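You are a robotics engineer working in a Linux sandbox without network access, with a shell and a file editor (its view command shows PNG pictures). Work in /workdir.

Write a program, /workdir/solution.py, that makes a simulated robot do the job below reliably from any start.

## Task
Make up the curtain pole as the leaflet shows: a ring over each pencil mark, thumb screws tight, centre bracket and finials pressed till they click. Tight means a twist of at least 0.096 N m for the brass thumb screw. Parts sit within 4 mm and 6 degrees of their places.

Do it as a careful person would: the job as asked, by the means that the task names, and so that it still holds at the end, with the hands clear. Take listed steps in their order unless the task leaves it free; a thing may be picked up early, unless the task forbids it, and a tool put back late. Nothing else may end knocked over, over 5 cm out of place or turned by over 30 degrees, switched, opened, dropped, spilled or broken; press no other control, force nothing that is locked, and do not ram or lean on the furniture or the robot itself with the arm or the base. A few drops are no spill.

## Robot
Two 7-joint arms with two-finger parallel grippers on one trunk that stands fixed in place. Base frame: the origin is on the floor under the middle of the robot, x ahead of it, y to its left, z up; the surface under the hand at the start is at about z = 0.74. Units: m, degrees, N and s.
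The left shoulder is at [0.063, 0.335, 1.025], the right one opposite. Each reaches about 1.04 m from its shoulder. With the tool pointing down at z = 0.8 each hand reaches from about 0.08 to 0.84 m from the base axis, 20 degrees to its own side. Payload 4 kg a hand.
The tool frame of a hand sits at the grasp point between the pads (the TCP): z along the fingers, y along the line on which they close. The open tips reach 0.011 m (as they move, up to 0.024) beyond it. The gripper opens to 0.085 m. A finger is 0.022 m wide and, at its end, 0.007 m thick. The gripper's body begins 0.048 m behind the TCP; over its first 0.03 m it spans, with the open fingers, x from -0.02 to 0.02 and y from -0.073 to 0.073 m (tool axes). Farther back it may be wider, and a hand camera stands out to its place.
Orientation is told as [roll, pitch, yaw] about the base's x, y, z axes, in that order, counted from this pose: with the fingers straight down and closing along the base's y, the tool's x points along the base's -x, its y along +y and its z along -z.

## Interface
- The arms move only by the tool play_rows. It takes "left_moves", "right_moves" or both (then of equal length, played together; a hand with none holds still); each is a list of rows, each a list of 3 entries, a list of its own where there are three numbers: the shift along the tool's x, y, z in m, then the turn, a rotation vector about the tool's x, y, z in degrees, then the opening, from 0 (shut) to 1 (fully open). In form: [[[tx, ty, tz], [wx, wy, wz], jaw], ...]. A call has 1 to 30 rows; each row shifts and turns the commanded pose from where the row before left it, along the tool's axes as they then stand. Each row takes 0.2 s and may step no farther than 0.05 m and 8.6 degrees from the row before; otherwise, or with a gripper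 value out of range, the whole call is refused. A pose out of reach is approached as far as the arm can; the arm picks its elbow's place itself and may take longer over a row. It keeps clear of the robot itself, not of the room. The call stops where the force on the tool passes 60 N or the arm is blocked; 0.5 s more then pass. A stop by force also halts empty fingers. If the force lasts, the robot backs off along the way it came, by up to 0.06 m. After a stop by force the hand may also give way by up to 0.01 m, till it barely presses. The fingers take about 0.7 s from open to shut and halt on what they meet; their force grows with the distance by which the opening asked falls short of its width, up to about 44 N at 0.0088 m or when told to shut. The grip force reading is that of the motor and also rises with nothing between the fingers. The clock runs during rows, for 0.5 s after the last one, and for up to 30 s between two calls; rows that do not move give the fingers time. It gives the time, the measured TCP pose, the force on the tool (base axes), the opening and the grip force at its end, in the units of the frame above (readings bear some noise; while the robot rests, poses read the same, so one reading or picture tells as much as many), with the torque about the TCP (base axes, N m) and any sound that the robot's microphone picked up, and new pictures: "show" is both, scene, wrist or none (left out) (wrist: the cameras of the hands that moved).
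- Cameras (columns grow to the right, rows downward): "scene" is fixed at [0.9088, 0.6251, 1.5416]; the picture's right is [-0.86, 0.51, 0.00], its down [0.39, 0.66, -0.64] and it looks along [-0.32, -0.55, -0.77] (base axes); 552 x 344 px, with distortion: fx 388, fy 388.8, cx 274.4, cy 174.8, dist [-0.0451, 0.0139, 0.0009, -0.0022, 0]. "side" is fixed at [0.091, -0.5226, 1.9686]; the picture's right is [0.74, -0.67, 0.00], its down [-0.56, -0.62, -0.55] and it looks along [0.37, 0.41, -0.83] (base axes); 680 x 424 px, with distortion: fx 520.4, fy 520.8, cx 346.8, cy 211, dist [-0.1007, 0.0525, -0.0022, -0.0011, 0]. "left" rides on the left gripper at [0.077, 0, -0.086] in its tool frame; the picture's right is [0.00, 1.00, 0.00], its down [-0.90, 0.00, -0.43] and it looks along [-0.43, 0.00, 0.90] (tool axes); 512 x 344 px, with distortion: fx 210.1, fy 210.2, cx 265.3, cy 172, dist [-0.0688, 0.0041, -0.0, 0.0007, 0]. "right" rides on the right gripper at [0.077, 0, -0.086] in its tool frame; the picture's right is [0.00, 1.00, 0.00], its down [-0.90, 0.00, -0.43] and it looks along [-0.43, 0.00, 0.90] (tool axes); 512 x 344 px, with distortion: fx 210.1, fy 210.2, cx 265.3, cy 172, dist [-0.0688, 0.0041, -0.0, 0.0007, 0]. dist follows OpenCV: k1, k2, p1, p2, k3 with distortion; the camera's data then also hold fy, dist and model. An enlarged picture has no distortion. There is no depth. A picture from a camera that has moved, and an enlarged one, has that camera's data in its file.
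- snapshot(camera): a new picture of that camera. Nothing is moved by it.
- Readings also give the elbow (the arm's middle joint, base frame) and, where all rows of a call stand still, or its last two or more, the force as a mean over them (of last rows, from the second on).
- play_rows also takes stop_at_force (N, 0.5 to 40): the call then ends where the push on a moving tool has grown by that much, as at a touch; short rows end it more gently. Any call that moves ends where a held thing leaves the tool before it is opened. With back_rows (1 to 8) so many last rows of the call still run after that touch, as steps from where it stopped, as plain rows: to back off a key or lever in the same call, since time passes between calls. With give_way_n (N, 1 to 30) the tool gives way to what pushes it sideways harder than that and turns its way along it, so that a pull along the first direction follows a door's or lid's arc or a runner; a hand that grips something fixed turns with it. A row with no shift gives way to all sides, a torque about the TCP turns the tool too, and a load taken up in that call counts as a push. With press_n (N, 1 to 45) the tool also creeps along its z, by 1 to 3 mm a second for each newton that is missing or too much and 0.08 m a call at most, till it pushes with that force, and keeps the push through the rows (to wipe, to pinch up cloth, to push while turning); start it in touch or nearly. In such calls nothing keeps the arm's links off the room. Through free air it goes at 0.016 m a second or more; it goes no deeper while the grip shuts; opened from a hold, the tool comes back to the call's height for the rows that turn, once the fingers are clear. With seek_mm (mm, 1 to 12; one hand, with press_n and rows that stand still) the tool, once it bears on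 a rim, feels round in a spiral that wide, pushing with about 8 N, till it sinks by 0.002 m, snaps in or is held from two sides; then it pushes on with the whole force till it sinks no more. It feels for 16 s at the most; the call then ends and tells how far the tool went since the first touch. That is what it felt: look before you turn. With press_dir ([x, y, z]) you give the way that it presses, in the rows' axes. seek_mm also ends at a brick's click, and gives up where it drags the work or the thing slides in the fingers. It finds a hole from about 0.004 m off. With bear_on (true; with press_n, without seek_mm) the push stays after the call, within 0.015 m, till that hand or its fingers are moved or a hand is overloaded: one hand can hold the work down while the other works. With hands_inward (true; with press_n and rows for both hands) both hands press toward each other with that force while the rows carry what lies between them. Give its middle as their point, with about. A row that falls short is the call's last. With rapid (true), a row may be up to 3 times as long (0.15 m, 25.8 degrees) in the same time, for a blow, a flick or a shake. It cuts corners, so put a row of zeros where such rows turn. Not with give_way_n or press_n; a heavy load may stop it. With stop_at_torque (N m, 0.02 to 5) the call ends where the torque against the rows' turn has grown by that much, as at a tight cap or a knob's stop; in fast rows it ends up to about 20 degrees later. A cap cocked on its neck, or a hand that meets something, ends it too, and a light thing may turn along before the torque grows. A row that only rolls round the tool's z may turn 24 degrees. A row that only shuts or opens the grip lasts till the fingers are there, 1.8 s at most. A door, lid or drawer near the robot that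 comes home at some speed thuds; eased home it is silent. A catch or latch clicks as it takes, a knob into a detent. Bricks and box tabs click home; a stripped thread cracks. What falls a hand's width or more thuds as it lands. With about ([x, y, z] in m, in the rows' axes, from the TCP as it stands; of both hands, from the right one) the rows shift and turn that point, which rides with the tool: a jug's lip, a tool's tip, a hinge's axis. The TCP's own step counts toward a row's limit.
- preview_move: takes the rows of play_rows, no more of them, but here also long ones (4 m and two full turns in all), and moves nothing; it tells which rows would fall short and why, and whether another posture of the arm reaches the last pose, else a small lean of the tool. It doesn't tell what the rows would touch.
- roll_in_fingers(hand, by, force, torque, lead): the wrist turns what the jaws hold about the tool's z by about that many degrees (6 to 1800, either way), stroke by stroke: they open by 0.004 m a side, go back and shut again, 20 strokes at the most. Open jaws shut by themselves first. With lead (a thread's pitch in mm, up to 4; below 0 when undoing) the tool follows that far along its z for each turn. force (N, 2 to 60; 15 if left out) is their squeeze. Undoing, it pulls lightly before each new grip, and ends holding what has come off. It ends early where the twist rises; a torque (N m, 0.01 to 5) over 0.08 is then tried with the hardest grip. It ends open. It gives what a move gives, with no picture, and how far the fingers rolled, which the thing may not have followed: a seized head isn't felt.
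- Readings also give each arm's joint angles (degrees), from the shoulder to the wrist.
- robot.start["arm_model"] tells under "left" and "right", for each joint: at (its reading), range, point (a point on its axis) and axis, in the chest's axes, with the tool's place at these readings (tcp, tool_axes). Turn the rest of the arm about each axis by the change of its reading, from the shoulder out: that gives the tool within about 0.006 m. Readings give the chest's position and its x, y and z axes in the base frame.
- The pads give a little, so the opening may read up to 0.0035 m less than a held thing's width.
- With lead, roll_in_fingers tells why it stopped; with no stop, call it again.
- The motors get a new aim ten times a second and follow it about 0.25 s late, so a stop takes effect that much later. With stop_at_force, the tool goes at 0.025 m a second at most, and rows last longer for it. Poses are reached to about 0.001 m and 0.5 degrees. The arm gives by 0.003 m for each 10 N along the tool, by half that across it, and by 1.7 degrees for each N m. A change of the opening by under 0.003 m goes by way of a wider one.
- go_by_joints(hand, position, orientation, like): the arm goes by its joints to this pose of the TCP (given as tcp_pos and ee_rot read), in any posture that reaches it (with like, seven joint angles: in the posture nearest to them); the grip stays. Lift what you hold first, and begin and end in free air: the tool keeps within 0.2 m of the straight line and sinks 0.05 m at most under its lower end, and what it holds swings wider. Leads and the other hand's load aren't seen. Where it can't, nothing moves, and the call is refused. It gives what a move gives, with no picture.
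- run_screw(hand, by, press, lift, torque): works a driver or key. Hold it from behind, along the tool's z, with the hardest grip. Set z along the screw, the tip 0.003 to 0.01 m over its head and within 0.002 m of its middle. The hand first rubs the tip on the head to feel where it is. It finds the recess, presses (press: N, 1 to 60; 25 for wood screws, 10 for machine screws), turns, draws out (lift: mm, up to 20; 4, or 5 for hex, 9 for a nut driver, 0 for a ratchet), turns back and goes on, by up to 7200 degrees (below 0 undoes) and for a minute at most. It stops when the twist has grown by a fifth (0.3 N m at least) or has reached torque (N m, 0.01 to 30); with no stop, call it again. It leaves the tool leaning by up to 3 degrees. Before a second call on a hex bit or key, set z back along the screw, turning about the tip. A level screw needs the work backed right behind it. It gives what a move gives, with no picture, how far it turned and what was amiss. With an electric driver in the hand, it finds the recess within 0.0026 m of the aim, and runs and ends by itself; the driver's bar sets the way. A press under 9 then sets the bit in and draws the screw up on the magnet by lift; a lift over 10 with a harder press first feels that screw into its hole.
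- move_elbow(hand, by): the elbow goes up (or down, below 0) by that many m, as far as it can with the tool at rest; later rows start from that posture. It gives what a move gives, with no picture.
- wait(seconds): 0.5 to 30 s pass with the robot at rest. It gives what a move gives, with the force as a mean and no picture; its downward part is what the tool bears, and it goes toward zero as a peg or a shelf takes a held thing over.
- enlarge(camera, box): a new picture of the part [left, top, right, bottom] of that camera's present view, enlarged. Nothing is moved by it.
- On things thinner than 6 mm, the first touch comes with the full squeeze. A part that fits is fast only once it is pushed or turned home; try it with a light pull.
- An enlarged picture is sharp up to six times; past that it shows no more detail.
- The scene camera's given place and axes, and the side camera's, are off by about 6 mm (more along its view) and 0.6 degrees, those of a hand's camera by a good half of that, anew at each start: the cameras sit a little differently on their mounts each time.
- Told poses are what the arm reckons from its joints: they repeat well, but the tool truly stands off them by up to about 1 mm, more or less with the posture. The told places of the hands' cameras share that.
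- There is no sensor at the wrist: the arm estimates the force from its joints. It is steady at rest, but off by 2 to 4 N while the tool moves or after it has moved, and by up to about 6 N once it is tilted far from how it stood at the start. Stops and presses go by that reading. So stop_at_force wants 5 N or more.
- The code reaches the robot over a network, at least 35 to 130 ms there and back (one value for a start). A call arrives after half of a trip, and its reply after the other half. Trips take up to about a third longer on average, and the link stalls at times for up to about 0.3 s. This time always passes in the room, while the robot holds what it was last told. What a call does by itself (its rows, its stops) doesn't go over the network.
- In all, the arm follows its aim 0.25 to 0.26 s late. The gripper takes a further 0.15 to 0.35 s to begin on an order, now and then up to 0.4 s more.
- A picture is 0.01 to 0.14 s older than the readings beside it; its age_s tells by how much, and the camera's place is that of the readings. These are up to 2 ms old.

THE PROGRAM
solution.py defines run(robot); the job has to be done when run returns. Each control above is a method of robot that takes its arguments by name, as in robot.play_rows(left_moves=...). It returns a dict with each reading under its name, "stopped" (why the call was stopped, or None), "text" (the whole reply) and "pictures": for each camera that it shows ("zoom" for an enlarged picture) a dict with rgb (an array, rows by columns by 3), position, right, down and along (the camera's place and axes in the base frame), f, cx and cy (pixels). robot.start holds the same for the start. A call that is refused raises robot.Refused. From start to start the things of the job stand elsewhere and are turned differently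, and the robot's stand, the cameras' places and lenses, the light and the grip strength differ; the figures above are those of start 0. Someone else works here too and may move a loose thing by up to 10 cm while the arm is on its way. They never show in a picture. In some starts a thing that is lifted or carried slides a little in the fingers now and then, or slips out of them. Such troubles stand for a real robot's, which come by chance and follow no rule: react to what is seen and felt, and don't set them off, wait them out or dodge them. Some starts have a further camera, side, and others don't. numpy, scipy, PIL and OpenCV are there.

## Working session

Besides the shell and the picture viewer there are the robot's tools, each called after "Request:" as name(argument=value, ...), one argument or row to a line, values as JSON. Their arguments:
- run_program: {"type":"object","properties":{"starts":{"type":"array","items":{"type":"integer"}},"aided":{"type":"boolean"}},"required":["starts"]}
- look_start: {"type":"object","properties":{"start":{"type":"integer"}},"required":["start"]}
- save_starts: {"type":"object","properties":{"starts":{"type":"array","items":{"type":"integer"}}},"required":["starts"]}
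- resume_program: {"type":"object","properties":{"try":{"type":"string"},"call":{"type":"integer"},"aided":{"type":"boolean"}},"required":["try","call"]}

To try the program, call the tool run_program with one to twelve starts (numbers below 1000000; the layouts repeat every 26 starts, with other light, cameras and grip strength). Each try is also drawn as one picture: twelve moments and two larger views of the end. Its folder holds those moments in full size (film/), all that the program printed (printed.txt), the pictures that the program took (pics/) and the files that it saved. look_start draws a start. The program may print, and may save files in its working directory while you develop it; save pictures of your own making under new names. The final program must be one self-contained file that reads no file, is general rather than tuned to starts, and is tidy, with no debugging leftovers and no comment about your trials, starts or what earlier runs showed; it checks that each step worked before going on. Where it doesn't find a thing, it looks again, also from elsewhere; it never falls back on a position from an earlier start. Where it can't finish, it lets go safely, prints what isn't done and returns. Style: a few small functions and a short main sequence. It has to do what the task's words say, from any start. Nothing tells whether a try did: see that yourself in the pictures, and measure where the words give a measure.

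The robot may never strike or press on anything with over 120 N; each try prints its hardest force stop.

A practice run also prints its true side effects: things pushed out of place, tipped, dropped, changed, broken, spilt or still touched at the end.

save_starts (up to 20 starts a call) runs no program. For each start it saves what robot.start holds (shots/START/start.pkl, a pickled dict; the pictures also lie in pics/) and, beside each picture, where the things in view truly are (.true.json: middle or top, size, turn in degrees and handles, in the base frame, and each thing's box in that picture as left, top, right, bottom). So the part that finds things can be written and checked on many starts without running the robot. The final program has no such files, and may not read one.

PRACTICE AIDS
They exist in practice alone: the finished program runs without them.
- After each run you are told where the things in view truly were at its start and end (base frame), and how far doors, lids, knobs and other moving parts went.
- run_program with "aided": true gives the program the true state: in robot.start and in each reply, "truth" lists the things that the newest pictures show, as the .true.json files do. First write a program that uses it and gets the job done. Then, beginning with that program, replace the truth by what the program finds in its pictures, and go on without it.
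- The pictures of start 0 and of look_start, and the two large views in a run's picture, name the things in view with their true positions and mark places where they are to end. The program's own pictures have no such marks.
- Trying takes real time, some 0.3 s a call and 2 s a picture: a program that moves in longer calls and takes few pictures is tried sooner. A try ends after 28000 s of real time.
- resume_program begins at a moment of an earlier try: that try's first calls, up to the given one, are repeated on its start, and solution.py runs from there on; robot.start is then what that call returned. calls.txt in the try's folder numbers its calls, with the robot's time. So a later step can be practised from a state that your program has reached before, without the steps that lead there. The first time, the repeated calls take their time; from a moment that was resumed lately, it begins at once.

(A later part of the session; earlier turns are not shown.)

```bash
cd /workdir; sed -n '2860,2975p' runs/041_start365/log.txt | cut -c1-210
```

```text
    fit end bracket ['p1727', 'p1731'] d=[-0.77 -0.6   0.  ] r=[ 0.   -0.   -0.07] q=0.10 n=126 at [ 0.6882 -0.4016  0.74  ]
    fit end bracket ['p1727', 'p1731'] d=[-1.11  1.63 -0.03] r=[0.   0.   1.77] q=0.86 n=176 at [ 0.6761 -0.3655  0.755 ]
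    fit end bracket ['p1727', 'p1731'] d=[-0.93  2.33  0.  ] r=[-0.    0.   -3.54] q=0.66 n=177 at [ 0.6761 -0.3651  0.7553]
    end bracket 0.81 [ 0.691 -0.402  0.754] True 2
    fit finial ['p1725', 'p1727'] d=[ 0.57  2.73 -0.01] r=[ 0.    0.   -0.04] q=0.81 n=83 at [ 0.5696 -0.2903  0.74  ]
    fit finial ['p1727', 'p1731'] d=[ 1.26 -1.92  0.01] r=[ 0.   -0.    0.37] q=0.33 n=84 at [ 0.5712 -0.4394  0.752 ]
    fit finial ['p1725', 'p1727'] d=[-0.09  0.41 -3.15] r=[ 5.76  0.62 -0.47] q=0.95 n=84 at [ 0.5687 -0.2902  0.7377]
      askew 0.83 0.84
    fit finial ['p1725', 'p1727'] d=[ 0.57  2.73 -0.01] r=[ 0.    0.   -0.04] q=0.81 n=83 at [ 0.5696 -0.2903  0.74  ]
    fit finial ['p1725', 'p1727'] d=[-0.45  1.54  0.  ] r=[-0.  -0.  -2.5] q=0.31 n=90 at [ 0.5716 -0.2671  0.752 ]
    finial 0.83 [ 0.57  -0.29   0.765] False 1
    fit finial ['p1727', 'p1731'] d=[ 0.57 -0.8  -0.01] r=[ 0.    0.   -0.15] q=0.84 n=75 at [ 0.5726 -0.4078  0.74  ]
    fit finial ['p1727', 'p1731'] d=[ 1.26 -1.92  0.01] r=[ 0.   -0.    0.37] q=0.33 n=84 at [ 0.5712 -0.4394  0.752 ]
    fit finial ['p1727', 'p1731'] d=[-1.29 -0.42 -2.37] r=[ 2.19 -1.68 -0.16] q=0.96 n=74 at [ 0.5727 -0.4084  0.7382]
      askew 0.83 0.84
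    fit finial ['p1727', 'p1731'] d=[ 0.57 -0.8  -0.01] r=[ 0.    0.   -0.15] q=0.84 n=75 at [ 0.5726 -0.4078  0.74  ]
    fit finial ['p1727', 'p1731'] d=[ 1.26 -1.92  0.01] r=[ 0.   -0.    0.37] q=0.33 n=84 at [ 0.5712 -0.4394  0.752 ]
    finial 0.83 [ 0.573 -0.408  0.765] False 1
  #1734 3158.1 go r0  [0.6003 -0.3803 1.0395] [0.1 21.7 179.8] F [1.0 0.5 1.0]  g 0.0 25.1 [-25, 20, -25, 90, 10, 51, -2]  
  #1735 3166.1 go l0  [0.5492 -0.1851 0.8231] [0.2 61.3 60.9] F [0.8 -0.6 0.2]  g 0.014 30.7 [18, 78, -20, 43, -43, 74, 113]  
    fit end bracket ['p1736'] d=[ 0.03  0.02 -0.29] r=[0.03 0.27 0.01] q=0.91 n=95 at [ 0.5401 -0.2     0.7832]
    fit end bracket ['p1736'] d=[ 0.17  0.01 -0.51] r=[ 0.13  0.42 -0.02] q=0.91 n=96 at [ 0.5401 -0.2     0.7834]
  #1737 3167.4 pl l2  [0.5492 -0.1853 0.8033] [-0.1 60.8 60.5] F [-1.3 -0.9 1.0]  g 0.014 30.6   
  #1738 3169.4 pl l7 {'stop_at_force': 7} [0.5494 -0.1858 0.7818] [-0.2 61.1 60.4] F [-0.4 -0.1 3.7]  g 0.014 30.5   
  #1739 3171.1 pl l1  [0.5494 -0.1858 0.7817] [-0.1 61.1 60.5] F [-1.99 -0.91 0.15]  g 0.0223 0.1   
  #1740 3172.3 pl l3  [0.5753 -0.1391 0.8107] [-0.2 61.1 60.5] F [0.3 -1.6 1.1]  g 0.0223 0.0   
  #1741 3177.2 go l0  [0.5788 -0.0909 0.8548] [18.3 10.8 119.1] F [1.3 -0.4 -0.3]  g 0.0223 0.2 [24, 61, -16, 48, -7, 73, 33]  
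  #1742 3182.1 go l0  [0.6397 -0.04 1.0303] [0.1 25.0 -179.9] F [2.1 0.5 -0.6]  g 0.0223 0.0 [34, 40, -12, 57, 27, 66, -49]  
  #1744 3185.7 go l0  [0.5997 0.3803 1.0403] [0.0 21.9 -180.0] F [-1.0 -1.4 -0.3]  g 0.0223 0.1 [-25, 20, -26, 90, 10, 50, -2]  
  #1745 3188.7 go r0  [0.4847 -0.1995 1.0305] [0.4 32.9 -179.7] F [1.1 -1.7 0.1]  g 0.0 25.1 [20, 2, -8, 117, 28, 34, -46]  
  #1747 3191.7 go r0  [0.5804 -0.3604 1.0296] [-0.1 24.9 179.9] F [-0.4 0.9 1.4]  g 0.0 25.3 [-27, 16, -29, 98, 11, 43, -6]  
    fit end bracket ['p1743', 'p1746'] d=[1.18 1.15 0.02] r=[ 0.01 -0.01  1.23] q=0.95 n=262 at [ 0.5412 -0.1988  0.74  ]
    fit end bracket ['p1743', 'p1746'] d=[1.4  0.37 1.46] r=[ 0.57 -0.08  0.34] q=0.99 n=264 at [ 0.5414 -0.1992  0.7415]
    fit end bracket ['p1743', 'p1746'] d=[1.4  0.37 1.46] r=[ 0.57 -0.08  0.34] q=0.99 n=264 at [ 0.5414 -0.1992  0.7415]
    CLOSER end bracket [ 0.5412 -0.1989  0.7798] [0.48 0.88 0.  ] [-0. -0.  1.]
  #1749 3193.2 go r0  [0.6 -0.3803 1.0396] [-0.1 21.9 179.9] F [-1.7 0.3 0.7]  g 0.0 25.5 [-25, 20, -26, 90, 10, 50, -2]  
  #1750 3196.6 go l0  [0.6396 -0.0494 1.0299] [-0.1 24.9 179.9] F [-0.7 1.0 -0.9]  g 0.0223 0.0 [29, 44, -27, 54, 38, 70, -55]  
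  #1752 3200.2 go l0  [0.5997 0.3801 1.0405] [0.3 22.0 179.9] F [1.4 -2.7 0.1]  g 0.0223 0.0 [-26, 20, -26, 90, 10, 50, -2]  
  #1753 3204.6 go r0  [0.4846 -0.0893 1.0292] [-0.2 33.1 179.7] F [0.3 -1.2 2.6]  g 0.0 25.1 [10, 14, -40, 107, 47, 48, -76]  
  #1755 3206.6 go r0  [0.5797 -0.1294 1.0298] [-0.2 25.0 -180.0] F [-0.8 1.3 1.0]  g 0.0 25.1 [-2, 26, -42, 90, 38, 55, -53]  
    fit half pole ['p1751', 'p1754'] d=[7.02 0.76 0.  ] r=[-0.    0.    1.32] q=0.28 n=229 at [ 0.8383 -0.2005  0.7479]
    fit half pole ['p1751', 'p1754'] d=[ 5.04 -1.06  3.16] r=[-0.76  0.15  0.85] q=0.30 n=220 at [ 0.8356 -0.1979  0.7525]
    fit half pole ['p1751', 'p1754'] d=[ 4.87 -0.08  3.38] r=[-0.54  0.01  1.02] q=0.28 n=217 at [ 0.8355 -0.2013  0.7523]
    CLOSER half pole [ 0.8354 -0.089   0.7479] [0.06 1.   0.  ] [-0. -0.  1.]
  #1757 3208.7 go r0  [0.6407 -0.2425 1.0298] [-0.1 24.8 -180.0] F [-1.5 0.2 0.8]  g 0.0 25.5 [-16, 28, -42, 85, 34, 53, -35]  
  #1759 3213.1 go r0  [0.485 -0.403 1.0295] [0.1 33.1 -179.8] F [1.3 -0.6 1.2]  g 0.0 25.3 [-96, 15, -92, 119, 22, 29, -8]  
  #1761 3215.6 go r0  [0.5804 -0.5207 1.0294] [0.0 24.9 -179.8] F [-1.0 0.9 1.3]  g 0.0 24.9 [-62, 30, -56, 90, 24, 49, 4]  
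    fit end bracket ['p1758', 'p1760'] d=[ 0.21  0.   -0.25] r=[0.01 0.01 0.26] q=0.82 n=559 at [ 0.6762 -0.3655  0.7548]
    fit end bracket ['p1758', 'p1760'] d=[ 0.25 -1.61  0.02] r=[-0.    0.    0.12] q=0.63 n=555 at [ 0.6763 -0.3667  0.7554]
    fit end bracket ['p1758', 'p1760'] d=[-0.08 -0.25 -0.28] r=[0.02 3.93 0.4 ] q=0.85 n=565 at [ 0.6759 -0.3658  0.7558]
    fit end bracket ['p1758', 'p1760'] d=[-0.08 -0.25 -0.28] r=[0.02 3.93 0.4 ] q=0.85 n=565 at [ 0.6759 -0.3658  0.7558]
    fit end bracket ['p1758', 'p1760'] d=[-0.14 -1.24  0.67] r=[-3.74  2.98  0.1 ] q=0.76 n=565 at [ 0.6759 -0.3663  0.7544]
    CLOSER end bracket [ 0.6911 -0.4024  0.7541] [ 0.93  0.38 -0.  ] [ 0.38 -0.93 -0.02]
  #1763 3219.8 go r0  [0.6401 -0.1303 1.03] [-0.1 25.1 -180.0] F [-0.9 -0.7 0.3]  g 0.0 24.9 [-3, 34, -46, 79, 44, 60, -51]  
  #1765 3223.9 go r0  [0.4845 -0.2904 1.0302] [-0.2 32.9 180.0] F [0.9 -0.7 2.3]  g 0.0 25.1 [-76, 14, -96, 120, 41, 35, -45]  
  #1767 3226.5 go r0  [0.5804 -0.4501 1.03] [0.1 24.9 -179.8] F [-0.1 0.2 1.1]  g 0.0 24.9 [-58, 28, -61, 95, 29, 48, -10]  
    fit finial ['p1764', 'p1766'] d=[-0.25 -1.55 -0.01] r=[-0.   -0.    0.31] q=1.00 n=290 at [ 0.5693 -0.2918  0.74  ]
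    fit finial ['p1764', 'p1766'] d=[ 0.19 -1.52 -1.03] r=[ 0.2  -0.31  0.1 ] q=1.00 n=291 at [ 0.5699 -0.2917  0.739 ]
    fit finial ['p1764', 'p1766'] d=[ 0.19 -1.52 -1.03] r=[ 0.2  -0.31  0.1 ] q=1.00 n=291 at [ 0.5699 -0.2917  0.739 ]
    CLOSER finial [ 0.5693 -0.2918  0.7647] [-0.  1. -0.] [-0.  0.  1.]
  #1769 3229.3 go r0  [0.6401 -0.2479 1.0298] [0.2 24.8 -179.8] F [-0.8 -2.6 1.6]  g 0.0 25.1 [-22, 31, -52, 85, 41, 55, -39]  
  #1771 3233.5 go r0  [0.4852 -0.408 1.0299] [0.1 33.3 -179.8] F [-1.6 -0.6 1.2]  g 0.0 25.6 [-96, 15, -91, 119, 20, 29, -5]  
  #1773 3235.9 go r0  [0.5804 -0.5201 1.03] [-0.3 25.2 179.9] F [-0.2 -0.1 2.8]  g 0.0 25.2 [-63, 30, -57, 90, 24, 49, 3]  
    fit finial ['p1770', 'p1772'] d=[-0.12 -1.25 -0.13] r=[ 0. -0.  0.] q=0.97 n=292 at [ 0.5725 -0.409   0.7399]
    fit finial ['p1770', 'p1772'] d=[-0.01 -1.28 -1.1 ] r=[ 0.54 -0.35 -0.05] q=0.98 n=293 at [ 0.5727 -0.4088  0.7389]
    fit finial ['p1770', 'p1772'] d=[-0.01 -1.28 -1.1 ] r=[ 0.54 -0.35 -0.05] q=0.98 n=293 at [ 0.5727 -0.4088  0.7389]
    CLOSER finial [ 0.5725 -0.409   0.7646] [0. 1. 0.] [-0. -0.  1.]
  #1775 3238.3 go r0  [0.5995 -0.3803 1.04] [0.0 22.1 -179.8] F [0.9 -1.0 -0.1]  g 0.0 25.2 [-37, 23, -44, 90, 21, 52, -11]  
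  #1776 3242.0 go l0  [0.5113 -0.1826 0.8746] [-0.3 25.0 151.3] F [0.6 0.8 -0.5]  g 0.0223 0.2 [39, 48, -26, 77, 46, 44, -55]  
  #1777 3243.4 pl l1  [0.5107 -0.1823 0.8749] [-0.3 24.9 151.3] F [0.52 1.35 -1.59]  g 0.0504 0.0   
    fit end bracket ['p1778'] d=[-0.18 -1.45  0.03] r=[ 0.    0.01 -0.61] q=1.00 n=127 at [ 0.541  -0.2003  0.74  ]
  #1779 3244.9 pl l1  [0.5107 -0.1823 0.8749] [-0.3 24.9 151.3] F [1.36 1.03 -1.36]  g 0.0284 0.0   
  #1780 3246.3 pl l4  [0.5365 -0.198 0.811] [-0.3 24.8 150.8] F [1.8 1.1 -0.8]  g 0.0284 0.1   
    fit end bracket ['p1781'] d=[-0.02 -0.02 -0.05] r=[-0.    0.02 -0.33] q=0.99 n=167 at [ 0.541  -0.2003  0.74  ]
  #1782 3247.7 pl l1  [0.5366 -0.1977 0.8113] [-0.3 24.9 150.8] F [1.28 0.36 -0.95]  g 0.014 30.5   
    fit end bracket ['p1783'] d=[-0.21 -0.   -0.04] r=[0.01 0.02 0.04] q=1.00 n=61 at [ 0.5407 -0.2003  0.7399]
  #1784 3249.2 pl l4  [0.536 -0.1978 0.8708] [-0.2 24.9 150.7] F [1.1 0.5 -1.6]  g 0.014 31.1   
  #1785 3251.1 go l0  [0.767 0.0893 0.9093] [-0.1 25.0 179.0] F [-0.4 -2.1 -1.9]  g 0.014 30.6 [17, 52, -13, 58, 25, 50, -35]  
  #1786 3252.1 go l0  [0.7873 0.0896 0.8787] [-0.2 25.0 178.9] F [-1.1 1.5 -0.5]  g 0.014 30.6 [17, 56, -12, 54, 25, 49, -34]  
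    fit end bracket ['p1787'] d=[ 0.09 -0.    0.29] r=[-0.  -0.6  0. ] q=1.00 n=35 at [0.7917 0.0893 0.8068]
    fit end bracket ['p1787'] d=[2.   0.   2.03] r=[ 0.   -3.04 -0.02] q=1.00 n=34 at [0.7916 0.0893 0.8061]
    fit batten ['p1788'] d=[ 1.76 -3.96 -0.14] r=[ 0.    0.   -0.22] q=0.88 n=425 at [ 0.7888 -0.1653  0.7398]
    fit batten ['p1788'] d=[-3.22 -3.96 -0.15] r=[ 0.    0.   -0.22] q=0.89 n=428 at [ 0.7888 -0.1653  0.7398]
    fit batten ['p1788'] d=[-2.63 -3.9   0.01] r=[-0.    0.   -0.05] q=0.29 n=383 at [ 0.7801 -0.1651  0.74  ]
    fit batten ['p1788'] d=[ 1.83  0.43 -0.14] r=[ 0.   -0.   -0.24] q=0.64 n=391 at [ 0.7889 -0.153   0.7398]
    fit batten ['p1788'] d=[ 1.76  4.   -0.16] r=[ 0.    0.   -0.22] q=0.85 n=475 at [ 0.7887 -0.1654  0.7398]
    fit batten ['p1788'] d=[ 1.84 -0.9  -0.13] r=[ 0.   -0.   -0.24] q=0.60 n=422 at [ 0.7891 -0.1463  0.7399]
    fit batten ['p1788'] d=[ 1.74  1.27 -0.14] r=[ 0.   -0.   -0.24] q=0.54 n=479 at [ 0.7884 -0.1761  0.7398]
    fit batten ['p1788'] d=[ 1.87 -0.98 -0.12] r=[ 0.   -0.   -0.25] q=0.42 n=514 at [ 0.7892 -0.1384  0.7399]
    fit batten ['p1788'] d=[ 1.68 -0.29 -0.14] r=[ 0.   -0.   -0.22] q=0.55 n=454 at [ 0.7883 -0.1857  0.7398]
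    REACH 0.0 15.7
Traceback (most recent call last):
  File "solution.py", line 2290, in run
    try: body(robot)
         ~~~~^^^^^^^
  File "solution.py", line 2367, in run
    if not attempt(cell,name,*step): builtins.print('NOT DONE',name); break
           ~~~~~~~^^^^^^^^^^^^^^^^^
  File "solution.py", line 2192, in attempt
    if (not tries or done(cell, name, recover, cell)) and done(cell, name, step, cell, *arguments):
                                                          ~~~~^^^^^^^^^^^^^^^^^^^^^^^^^^^^^^^^^^^^
  File "solution.py", line 2181, in done
    action(*arguments)
    ~~~~~~^^^^^^^^^^^^
  File "solution.py", line 2132, in fit_end_bracket
    with held_level(arm, end, tool_for(arm, home)):
         ~~~~~~~~~~^^^^^^^^^^^^^^^^^^^^^^^^^^^^^^^
  File "solution.py", line 2087, in held_level
    moves = [([pole.pose @ hold @ shift(z=-0.06), pole.pose @ hold], [0.03]) for hold in holds]
               ^^^^^^^^^
AttributeError: 'NoneType' object has no attribute 'pose'

END real 4502 calls 1788 pics 684
```

View /workdir/runs/041_start365/film.png

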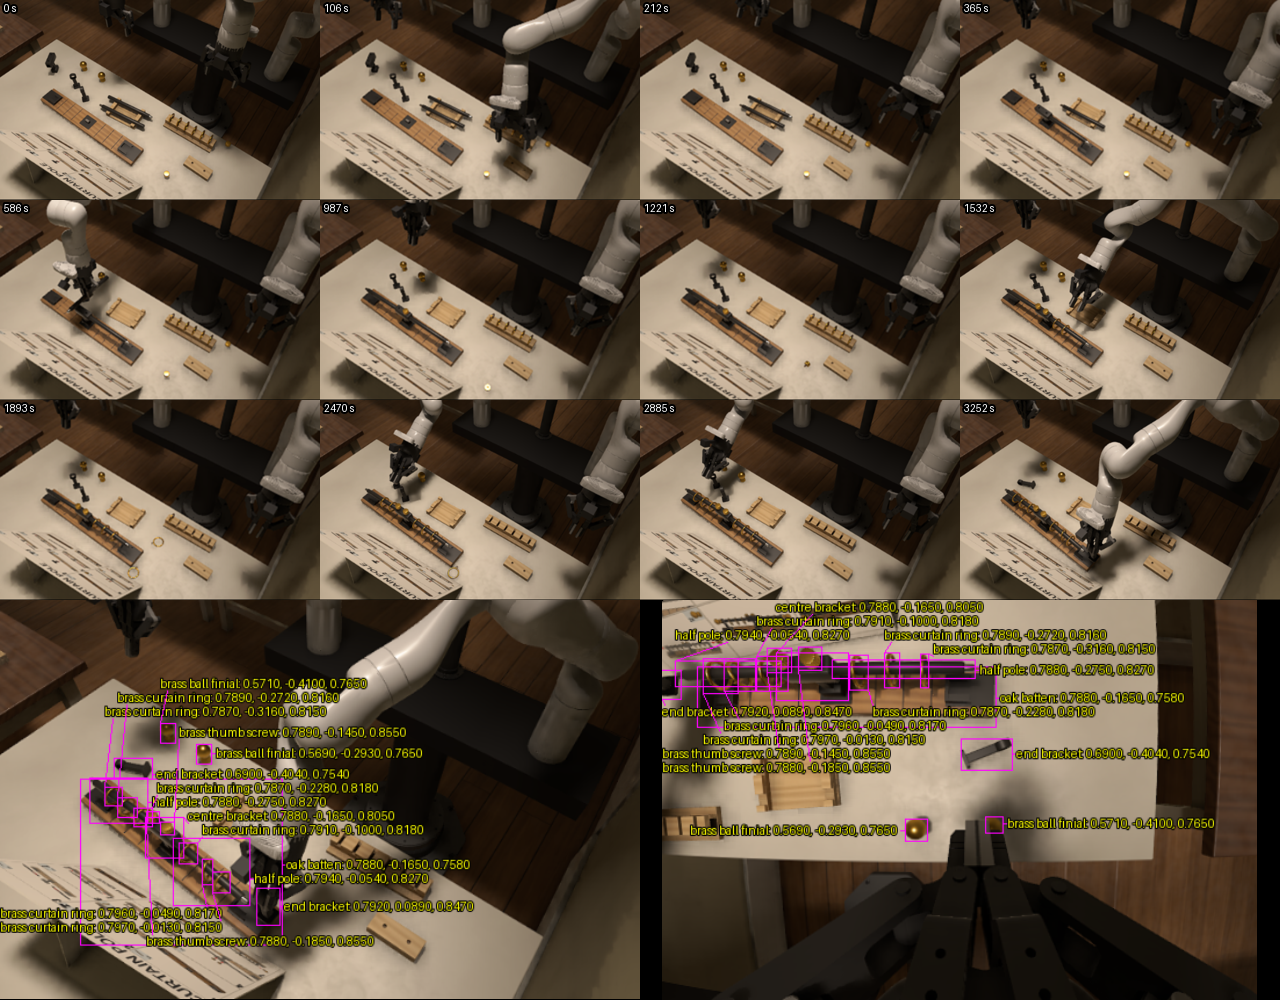

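```bash
cd /workdir; sed -n '2641,2860p' runs/041_start365/log.txt | grep -vE "^    (fit (batten|ring rack|pole cradle|screw block|finial)|  askew|slots)" | cut -c1-200 | awk 'NR<=150' | grep -vE "go [lr]0 .* 1\.0[234]" | tail -n 100
```

```text
    fit end bracket ['p1608'] d=[-0.12 -0.74  0.  ] r=[-0.   -0.   -0.43] q=1.00 n=74 at [ 0.6656 -0.364   0.74  ]
  #1609 2908.7 pl l4  [0.6546 -0.3563 0.8375] [0.1 55.3 147.3] F [0.4 -1.6 0.4]  g 0.014 31.3   
FORCED DROP end bracket 0 [ 0.664 -0.363  0.836]
  #1610 2910.7 pl l1  [0.6545 -0.356 0.8359] [0.0 55.3 147.3] F [0.21 -0.74 -0.85]  g 0.0184 0.0   
  #1611 2912.3 wa r0 {'seconds': 1} [0.6001 -0.3804 1.0397] [-0.1 22.0 -179.9] F [0.16 0.34 1.12]  g 0.0128 0.0   
  #1612 2913.7 pl l1  [0.6545 -0.3561 0.8362] [0.1 55.3 147.3] F [-0.71 -1.29 -0.11]  g 0.0 21.9   
  #1613 2914.9 pl l1  [0.6545 -0.3561 0.8362] [0.1 55.3 147.3] F [-0.56 -1.11 -0.07]  g 0.0101 0.1   
  #1614 2918.0 go l0  [0.7899 0.1049 1.0179] [-11.4 41.8 162.0] F [0.4 -1.2 -0.4]  g 0.0101 0.0 [10, 42, -27, 69, 55, 41, -43]  
  #1615 2921.1 go l0  [0.5798 0.3802 1.05] [0.1 21.9 179.8] F [1.3 0.4 1.1]  g 0.0101 0.1 [-29, 17, -29, 92, 9, 51, -1]  
    batten 0.72 [ 0.777 -0.164  0.758] False 0
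    ring rack 0.95 [0.565 0.177 0.756] False 0
    fit ring ['p1620', 'p1628'] d=[ 0.38 -2.36  0.01] r=[-0.   -0.    0.93] q=0.26 n=158 at [0.5693 0.0899 0.7811]
    fit ring ['p1620', 'p1628'] d=[ 0.09 -2.82  0.01] r=[ 0.   -0.    1.87] q=0.33 n=221 at [0.5674 0.1234 0.7811]
    fit ring ['p1620', 'p1626'] d=[ 0.2  -0.97  0.01] r=[-0.   -0.   -0.54] q=0.24 n=157 at [0.5659 0.1592 0.7811]
    fit ring ['p1626', 'p1622'] d=[0.38 0.18 0.  ] r=[-0.    0.   -2.05] q=0.16 n=168 at [0.5644 0.1943 0.7811]
    fit ring ['p1626', 'p1622'] d=[0.65 0.74 0.  ] r=[0.   0.   1.06] q=0.15 n=191 at [0.563  0.2288 0.7811]
    fit ring ['p1622', 'p1626'] d=[0.11 0.75 0.01] r=[0.   0.   0.42] q=0.13 n=247 at [0.5608 0.2628 0.7811]
    pole cradle 0.82 [ 0.642 -0.081  0.752] False 0
    fit half pole ['p1631', 'p1618'] d=[-1.34 -0.07 -0.  ] r=[ 0.   -0.   -2.01] q=0.03 n=306 at [ 0.6714 -0.1801  0.764 ]
    fit half pole ['p1631', 'p1618'] d=[ 2.25  0.16 -0.  ] r=[ 0.    0.   -0.93] q=0.04 n=310 at [ 0.6252 -0.1843  0.764 ]
    screw block 0.97 [0.669 0.28  0.749] False 0
    fit end bracket ['p1633', 'p1641'] d=[0.85 0.63 0.  ] r=[-0. -0.  2.] q=0.98 n=132 at [ 0.6929 -0.2744  0.74  ]
    fit end bracket ['p1635', 'p1639'] d=[-1.06  1.61 -0.04] r=[0.   0.   1.87] q=0.87 n=174 at [ 0.6761 -0.3655  0.755 ]
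    fit end bracket ['p1635', 'p1639'] d=[-0.82  2.16  0.01] r=[-0.    0.   -3.22] q=0.68 n=179 at [ 0.676  -0.3653  0.7553]
    fit end bracket ['p1635', 'p1639'] d=[-0.29 -0.15 -0.25] r=[2.92 1.31 0.64] q=0.86 n=177 at [ 0.6762 -0.3654  0.7543]
    fit end bracket ['p1633', 'p1641'] d=[0.85 0.63 0.  ] r=[-0. -0.  2.] q=0.98 n=132 at [ 0.6929 -0.2744  0.74  ]
    fit end bracket ['p1633', 'p1641'] d=[-0.17 -4.31 -0.  ] r=[ 0.   -0.   -0.57] q=0.15 n=176 at [ 0.7035 -0.3301  0.7551]
    fit end bracket ['p1633', 'p1641'] d=[ 1.09 -3.74 -0.  ] r=[-0.   -0.   -0.75] q=0.19 n=175 at [ 0.7161 -0.3294  0.7553]
    end bracket 0.84 [ 0.693 -0.274  0.78 ] True 2
    fit end bracket ['p1624', 'p1622'] d=[-0.  0.  0.] r=[ 0.  0. -0.] q=0.00 n=111 at [0.551 0.487 0.74 ]
    fit end bracket ['p1635', 'p1639'] d=[-1.06  1.61 -0.04] r=[0.   0.   1.87] q=0.87 n=174 at [ 0.6761 -0.3655  0.755 ]
    fit end bracket ['p1635', 'p1639'] d=[-0.82  2.16  0.01] r=[-0.    0.   -3.22] q=0.68 n=179 at [ 0.676  -0.3653  0.7553]
    fit end bracket ['p1635', 'p1639'] d=[-0.76  3.02  1.08] r=[-0.83  2.48 -1.27] q=0.87 n=174 at [ 0.6762 -0.3654  0.7543]
    fit end bracket ['p1635', 'p1639'] d=[-0.14 -0.71 -0.  ] r=[-0.  -0.  -0.5] q=0.12 n=129 at [ 0.6919 -0.4107  0.74  ]
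    fit end bracket ['p1635', 'p1639'] d=[-1.06  1.61 -0.04] r=[0.   0.   1.87] q=0.87 n=174 at [ 0.6761 -0.3655  0.755 ]
    fit end bracket ['p1635', 'p1639'] d=[-0.82  2.16  0.01] r=[-0.    0.   -3.22] q=0.68 n=179 at [ 0.676  -0.3653  0.7553]
    end bracket 0.81 [ 0.691 -0.402  0.754] True 2
    finial 0.83 [ 0.57  -0.29   0.765] False 1
    finial 0.82 [ 0.572 -0.408  0.765] False 1
    fit end bracket ['p1643', 'p1645'] d=[ 0.03 -0.43 -0.02] r=[ 0.01 -0.02  1.06] q=1.00 n=431 at [ 0.6929 -0.2748  0.74  ]
    fit end bracket ['p1643', 'p1645'] d=[ 0.21 -0.28  0.09] r=[0.  0.  0.6] q=0.68 n=431 at [ 0.6931 -0.2747  0.7401]
    fit end bracket ['p1643', 'p1645'] d=[-0.2  -0.33  0.8 ] r=[ 0.41 -0.47  1.  ] q=1.00 n=431 at [ 0.693  -0.2744  0.7408]
    fit end bracket ['p1643', 'p1645'] d=[-0.2  -0.33  0.8 ] r=[ 0.41 -0.47  1.  ] q=1.00 n=431 at [ 0.693  -0.2744  0.7408]
    fit end bracket ['p1643', 'p1645'] d=[-0.91  0.94  1.04] r=[-1.33 -1.39  1.02] q=0.70 n=432 at [ 0.6929 -0.2743  0.7411]
    CLOSER end bracket [ 0.6929 -0.2748  0.7797] [-0.82  0.58 -0.  ] [-0. -0.  1.]
    fit end bracket ['p1649', 'p1651'] d=[-0.75 -0.39 -0.1 ] r=[ 0.01 -0.   -0.09] q=0.82 n=557 at [ 0.6754 -0.3659  0.7549]
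    fit end bracket ['p1649', 'p1651'] d=[-0.12 -1.21  0.  ] r=[-0.01 -0.   -0.13] q=0.64 n=555 at [ 0.676  -0.3665  0.7553]
    fit end bracket ['p1649', 'p1651'] d=[-0.51 -0.11 -1.22] r=[-0.61  3.14  0.11] q=0.86 n=556 at [ 0.6756 -0.3656  0.7542]
    fit end bracket ['p1649', 'p1651'] d=[-0.51 -0.11 -1.22] r=[-0.61  3.14  0.11] q=0.86 n=556 at [ 0.6756 -0.3656  0.7542]
    fit end bracket ['p1649', 'p1651'] d=[-0.44 -0.94  1.2 ] r=[-5.02  6.12  0.18] q=0.72 n=563 at [ 0.6755 -0.3663  0.7549]
    CLOSER end bracket [ 0.6902 -0.4028  0.7542] [0.93 0.37 0.  ] [ 0.37 -0.93 -0.02]
    CLOSER finial [ 0.5694 -0.2919  0.7647] [-0.  1. -0.] [-0.  0.  1.]
    CLOSER finial [ 0.5722 -0.4092  0.7647] [ 0.  1. -0.] [-0.  0.  1.]
  #1667 3025.3 go l0  [0.7273 0.183 1.0135] [-13.8 42.2 167.1] F [-1.4 -0.1 0.9]  g 0.0101 0.2 [-1, 35, -35, 88, 70, 42, -63]  
  #1668 3028.7 go l0  [0.6086 -0.2294 0.9896] [-0.7 61.9 144.0] F [0.5 -1.6 0.8]  g 0.0101 0.0 [33, 46, -31, 88, 121, 32, -114]  
  #1669 3030.8 go l0  [0.6283 -0.2287 0.8129] [0.2 62.0 144.8] F [2.5 -1.0 -0.1]  g 0.0101 0.1 [25, 71, -44, 87, 149, 48, -122]  
  #1670 3032.2 pl l1  [0.6282 -0.2287 0.8128] [0.2 62.0 144.8] F [1.01 -0.24 0.72]  g 0.05 0.1   
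    fit end bracket ['p1671'] d=[ 0.02 -2.    0.06] r=[-0.    0.01 -0.08] q=1.00 n=163 at [ 0.6929 -0.2768  0.74  ]
  #1672 3033.6 pl l1  [0.6282 -0.2286 0.8128] [0.2 62.0 144.8] F [0.07 0.13 1.38]  g 0.0281 0.0   
  #1673 3035.0 pl l4  [0.6783 -0.2677 0.7801] [0.1 62.0 144.7] F [-1.5 -0.7 -2.1]  g 0.0281 0.0   
    fit end bracket ['p1674'] d=[-0.18 -0.08  0.1 ] r=[ 0.01  0.01 -0.16] q=0.99 n=141 at [ 0.6927 -0.2769  0.7401]
  #1675 3036.3 pl l1  [0.6789 -0.2665 0.7805] [0.1 62.1 144.8] F [0.08 -1.04 -0.52]  g 0.014 31.1   
    fit end bracket ['p1676'] d=[-0.06 -0.51  0.06] r=[ 0.01  0.01 -0.47] q=0.97 n=108 at [ 0.6926 -0.2774  0.7402]
  #1677 3037.9 pl l4  [0.679 -0.2663 0.8405] [0.2 62.0 144.8] F [0.0 1.8 -1.6]  g 0.014 30.5   
  #1678 3040.0 go l0  [0.6591 -0.2661 0.9903] [0.2 62.0 144.7] F [-0.3 -0.9 -2.9]  g 0.014 30.8 [27, 57, -47, 74, 116, 38, -92]  
  #1679 3046.0 go l0  [0.8084 0.0534 0.982] [-24.7 27.6 118.3] F [-1.2 -3.1 -0.7]  g 0.014 30.3 [6, 53, -39, 56, 48, 47, 10]  
  #1680 3049.0 go l0  [0.7549 0.0945 0.9138] [2.4 28.6 113.4] F [2.1 0.6 0.1]  g 0.014 30.3 [-3, 60, -36, 47, 6, 63, 53]  
  #1681 3052.2 go l0  [0.751 0.104 0.9899] [-0.1 61.8 91.6] F [0.8 -0.5 -0.9]  g 0.014 30.9 [-13, 68, -33, 38, -32, 77, 95]  
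  #1682 3053.5 go l0  [0.771 0.1038 0.8486] [0.1 62.2 91.4] F [1.2 0.8 -0.2]  g 0.014 30.5 [-9, 80, -22, 32, -42, 77, 106]  
    fit end bracket ['p1683'] d=[ 0.39 -0.05  0.19] r=[ 0.01  0.93 -0.07] q=1.00 n=84 at [0.7701 0.0859 0.8081]
    fit end bracket ['p1683'] d=[ 0.63 -0.02 -0.17] r=[ 0.18  1.26 -0.23] q=1.00 n=83 at [0.7701 0.0859 0.8085]
    REACH 0.8 2.1
  #1685 3055.5 pl r1  [0.6003 -0.3802 1.0401] [0.0 22.1 -180.0] F [-0.93 -0.08 0.85]  g 0.0301 0.1   
  #1686 3059.6 go r0  [0.6792 -0.3379 0.9762] [21.3 -43.1 -67.0] F [-2.1 -3.3 1.3]  g 0.0301 0.1 [7, 32, -14, 98, 73, 46, 52]  
  #1687 3063.5 go r0  [0.6842 -0.0525 0.9894] [-69.8 2.2 90.5] F [0.1 -1.8 4.5]  g 0.0301 0.0 [50, 38, 15, 108, 125, 39, 115]  
  #1688 3065.1 go r0  [0.704 -0.053 0.8529] [-70.1 2.3 90.8] F [0.4 -0.6 4.4]  g 0.0301 0.1 [39, 56, 1, 105, 136, 56, 105]  
    fit half pole ['p1689', 'p1690'] d=[-0.06 -0.2  -0.2 ] r=[-0.11  0.   -0.02] q=0.63 n=147 at [ 0.7769 -0.1373  0.8305]
    fit half pole ['p1689', 'p1690'] d=[ 0.02 -0.23 -0.19] r=[-0.1  -0.   -1.15] q=0.63 n=147 at [ 0.777  -0.1374  0.8305]
    fit half pole ['p1689', 'p1690'] d=[-0.15 -0.25 -0.2 ] r=[-0.11  0.    1.11] q=0.65 n=147 at [ 0.7768 -0.1374  0.8305]
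    fit half pole ['p1689', 'p1690'] d=[-0.01 -0.03 -0.03] r=[ 0.23 -0.   -0.35] q=0.34 n=147 at [ 0.7776 -0.1371  0.8306]
    fit half pole ['p1689', 'p1690'] d=[-0.17 -0.45 -0.34] r=[-0.44  0.    0.95] q=0.59 n=149 at [ 0.7763 -0.1376  0.8305]
  #1691 3067.4 pl r6  [0.7596 -0.0521 0.8338] [-70.2 2.3 90.9] F [-5.1 -0.8 6.6]  g 0.0317 3.4   
  #1692 3068.2 pl r1  [0.7597 -0.0521 0.8336] [-70.0 2.5 90.5] F [-4.8 -1.5 7.9]  g 0.0317 3.6   
  #1693 3069.0 pl r1  [0.7599 -0.0524 0.8334] [-70.3 2.4 90.8] F [-5.2 1.6 8.0]  g 0.032 3.9   
  #1694 3070.3 pl r1  [0.7604 -0.0537 0.8349] [-70.4 2.7 90.9] F [-5.21 0.89 7.8]  g 0.0216 0.6  stopped in row 1 (right hand): the held thing left the tool; the commanded pose is now the measured one
  #1695 3071.5 pl r1  [0.7597 -0.0535 0.8353] [-70.6 2.6 90.9] F [-1.91 -1.23 5.98]  g 0.018 0.9   
  #1696 3072.7 pl r1  [0.7594 -0.053 0.8357] [-70.4 2.5 91.0] F [-2.55 -1.74 7.19]  g 0.0148 1.8   
  #1697 3074.0 pl r1  [0.7586 -0.0533 0.833] [-70.2 2.8 91.2] F [-3.55 -1.24 6.36]  g 0.0 24.7   
  #1698 3074.8 pl r1  [0.7578 -0.0534 0.835] [-69.8 0.3 91.7] F [-2.5 -1.4 2.7]  g 0.0 25.4   
  #1699 3075.6 pl r1  [0.7585 -0.0549 0.8362] [-70.3 0.0 92.1] F [-0.8 -1.5 2.4]  g 0.0 21.1   
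  #1700 3076.5 pl r1  [0.7578 -0.0531 0.8353] [-70.2 0.5 91.8] F [-0.8 -1.7 3.0]  g 0.0 25.3   
    fit half pole ['p1701', 'p1702'] d=[ 0.02 -0.   -0.  ] r=[ 0.   -0.   -0.16] q=0.06 n=48 at [ 0.7769 -0.1368  0.8293]
    fit half pole ['p1701', 'p1702'] d=[-0.01 -0.   -0.01] r=[-0.04  0.    0.1 ] q=0.04 n=48 at [ 0.7773 -0.1368  0.8293]
    fit half pole ['p1701', 'p1702'] d=[-0.02 -0.   -0.  ] r=[-0.01  0.    0.16] q=0.04 n=49 at [ 0.7766 -0.1368  0.8293]
    fit half pole ['p1701', 'p1702'] d=[-0.02 -0.   -0.02] r=[-0.08  0.    0.22] q=0.02 n=50 at [ 0.7777 -0.1367  0.8293]
    fit half pole ['p1701', 'p1702'] d=[0.01 0.   0.  ] r=[-0.   -0.   -0.03] q=0.10 n=48 at [ 0.7762 -0.1368  0.8293]
  #1703 3077.7 pl l1 {'stop_at_force': 15} [0.7705 0.104 0.8477] [0.3 62.2 91.6] F [0.8 -0.5 0.1]  g 0.014 30.6   
  #1704 3080.3 pl r5 {'stop_at_force': 15} [0.7112 -0.0542 0.8528] [-70.2 0.5 91.9] F [0.7 -2.3 3.7]  g 0.0 24.6   
  #1706 3089.0 go r0  [0.6904 -0.0556 0.99] [-70.4 0.5 91.9] F [-1.2 -1.2 1.4]  g 0.0 24.6 [38, 38, 0, 109, 129, 46, 117]  
  #1707 3093.0 go r0  [0.6722 -0.3445 0.9854] [20.6 -42.4 -66.1] F [-0.2 -0.1 0.7]  g 0.0 25.3 [1, 31, -22, 99, 74, 49, 53]  
```

```bash
cd /workdir; grep -nE "TRUE batten|^    batten |^STEP" runs/041_start365/log.txt | cut -c1-90; sed -n '2641,2860p' runs/041_start365/log.txt | grep -E "fit batten" | cut -c1-170
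```

```text
2:STEP 0 finding the parts
20:    batten 0.91 [ 0.78  -0.168  0.758] False 0
115:    batten 0.98 [ 0.775 -0.166  0.758] False 0
237:      TRUE batten [0.775, -0.169, 0.758] 91.0 []
238:STEP 1 making room
240:      TRUE batten [0.775, -0.169, 0.758] 91.0 []
241:STEP 2 centre bracket
277:      TRUE batten [0.775, -0.169, 0.758] 91.0 [('racket', [-0.0, 0.0, 65.0], 0.0, 0)]
278:STEP 3 left half pole
323:      TRUE batten [0.775, -0.169, 0.758] 91.0 [('f pole', [-1.1, 111.0, 88.0], 88.0, 9
324:STEP 4 right half pole
356:    batten 0.86 [ 0.776 -0.166  0.758] False 0
620:    batten 0.86 [ 0.776 -0.164  0.758] False 0
843:      TRUE batten [0.776, -0.168, 0.758] 91.0 [('f pole', [-2.1, 110.1, 87.0], 89.0, 9
844:STEP 5 left thumb screw
872:      TRUE batten [0.776, -0.167, 0.758] 91.0 [('f pole', [-2.1, 110.1, 87.0], 89.0, 9
873:STEP 6 right thumb screw
905:    batten 0.78 [ 0.777 -0.164  0.758] False 0
1093:    batten 0.76 [ 0.776 -0.165  0.758] False 0
1286:      TRUE batten [0.777, -0.166, 0.758] 91.0 [('f pole', [-0.1, 111.0, 87.0], 87.0, 
1287:STEP 7 left ring 1
1340:      TRUE batten [0.777, -0.166, 0.758] 91.0 [('f pole', [-0.1, 111.0, 87.0], 87.0, 
1341:STEP 8 left ring 2
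1393:      TRUE batten [0.777, -0.166, 0.758] 91.0 [('f pole', [-0.0, 112.0, 87.0], 87.0, 
1394:STEP 9 left ring 3
1426:    batten 0.75 [ 0.778 -0.163  0.758] False 0
1660:      TRUE batten [0.777, -0.166, 0.758] 91.0 [('f pole', [0.9, 111.0, 87.0], 86.0, 9
1661:STEP 10 right ring 1
1693:    batten 0.74 [ 0.778 -0.163  0.758] False 0
1899:      TRUE batten [0.777, -0.166, 0.758] 91.0 [('f pole', [0.9, 111.0, 87.0], 86.0, 9
1900:STEP 11 right ring 2
1931:    batten 0.74 [ 0.778 -0.163  0.758] False 0
2092:    batten 0.74 [ 0.778 -0.163  0.758] False 0
2281:      TRUE batten [0.777, -0.166, 0.758] 91.0 [('f pole', [0.9, 111.0, 87.0], 86.0, 9
2282:STEP 12 right ring 3
2307:    batten 0.74 [ 0.777 -0.163  0.758] False 0
2461:    batten 0.75 [ 0.778 -0.163  0.758] False 0
2640:      TRUE batten [0.777, -0.166, 0.758] 91.0 [('f pole', [0.9, 111.0, 87.0], 86.0, 9
2641:STEP 13 left end bracket
2679:    batten 0.72 [ 0.777 -0.164  0.758] False 0
2833:    batten 0.73 [ 0.788 -0.161  0.758] False 0
    fit batten ['p1641', 'p1631'] d=[-1.97  0.43  0.01] r=[ 0.02  0.   -0.58] q=0.62 n=237 at [ 0.777  -0.1636  0.74  ]
    fit batten ['p1684'] d=[ 1.08 -1.05  0.04] r=[-0.    0.   -0.11] q=0.67 n=93 at [ 0.7776 -0.1646  0.74  ]
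    fit batten ['p1684'] d=[-3.67 -1.03  0.02] r=[-0.   -0.   -0.23] q=0.60 n=91 at [ 0.7774 -0.1646  0.74  ]
    fit batten ['p1684'] d=[-0.14 -1.06  0.01] r=[-0.   -0.   -0.02] q=0.08 n=100 at [ 0.7718 -0.1648  0.74  ]
    fit batten ['p1684'] d=[1.1  0.   0.03] r=[-0.    0.   -0.11] q=0.66 n=86 at [ 0.7774 -0.1556  0.74  ]
    fit batten ['p1684'] d=[ 1.06 -0.1   0.03] r=[-0.    0.   -0.11] q=0.68 n=81 at [ 0.7778 -0.1717  0.74  ]
    fit batten ['p1684'] d=[ 1.11 -0.01  0.03] r=[-0.    0.   -0.11] q=0.64 n=94 at [ 0.7772 -0.1476  0.74  ]
    fit batten ['p1684'] d=[1.06 0.03 0.03] r=[-0.    0.   -0.12] q=0.69 n=75 at [ 0.778  -0.1795  0.74  ]
    fit batten ['p1684'] d=[1.14 0.31 0.03] r=[-0.    0.   -0.12] q=0.75 n=83 at [ 0.7771 -0.1392  0.74  ]
    fit batten ['p1684'] d=[1.03 0.   0.02] r=[-0.    0.   -0.11] q=0.51 n=97 at [ 0.7782 -0.1875  0.74  ]
    fit batten ['p1733', 'p1723'] d=[ 0.02 -0.38  0.  ] r=[0.02 0.   1.03] q=0.54 n=471 at [ 0.788  -0.1614  0.74  ]
```

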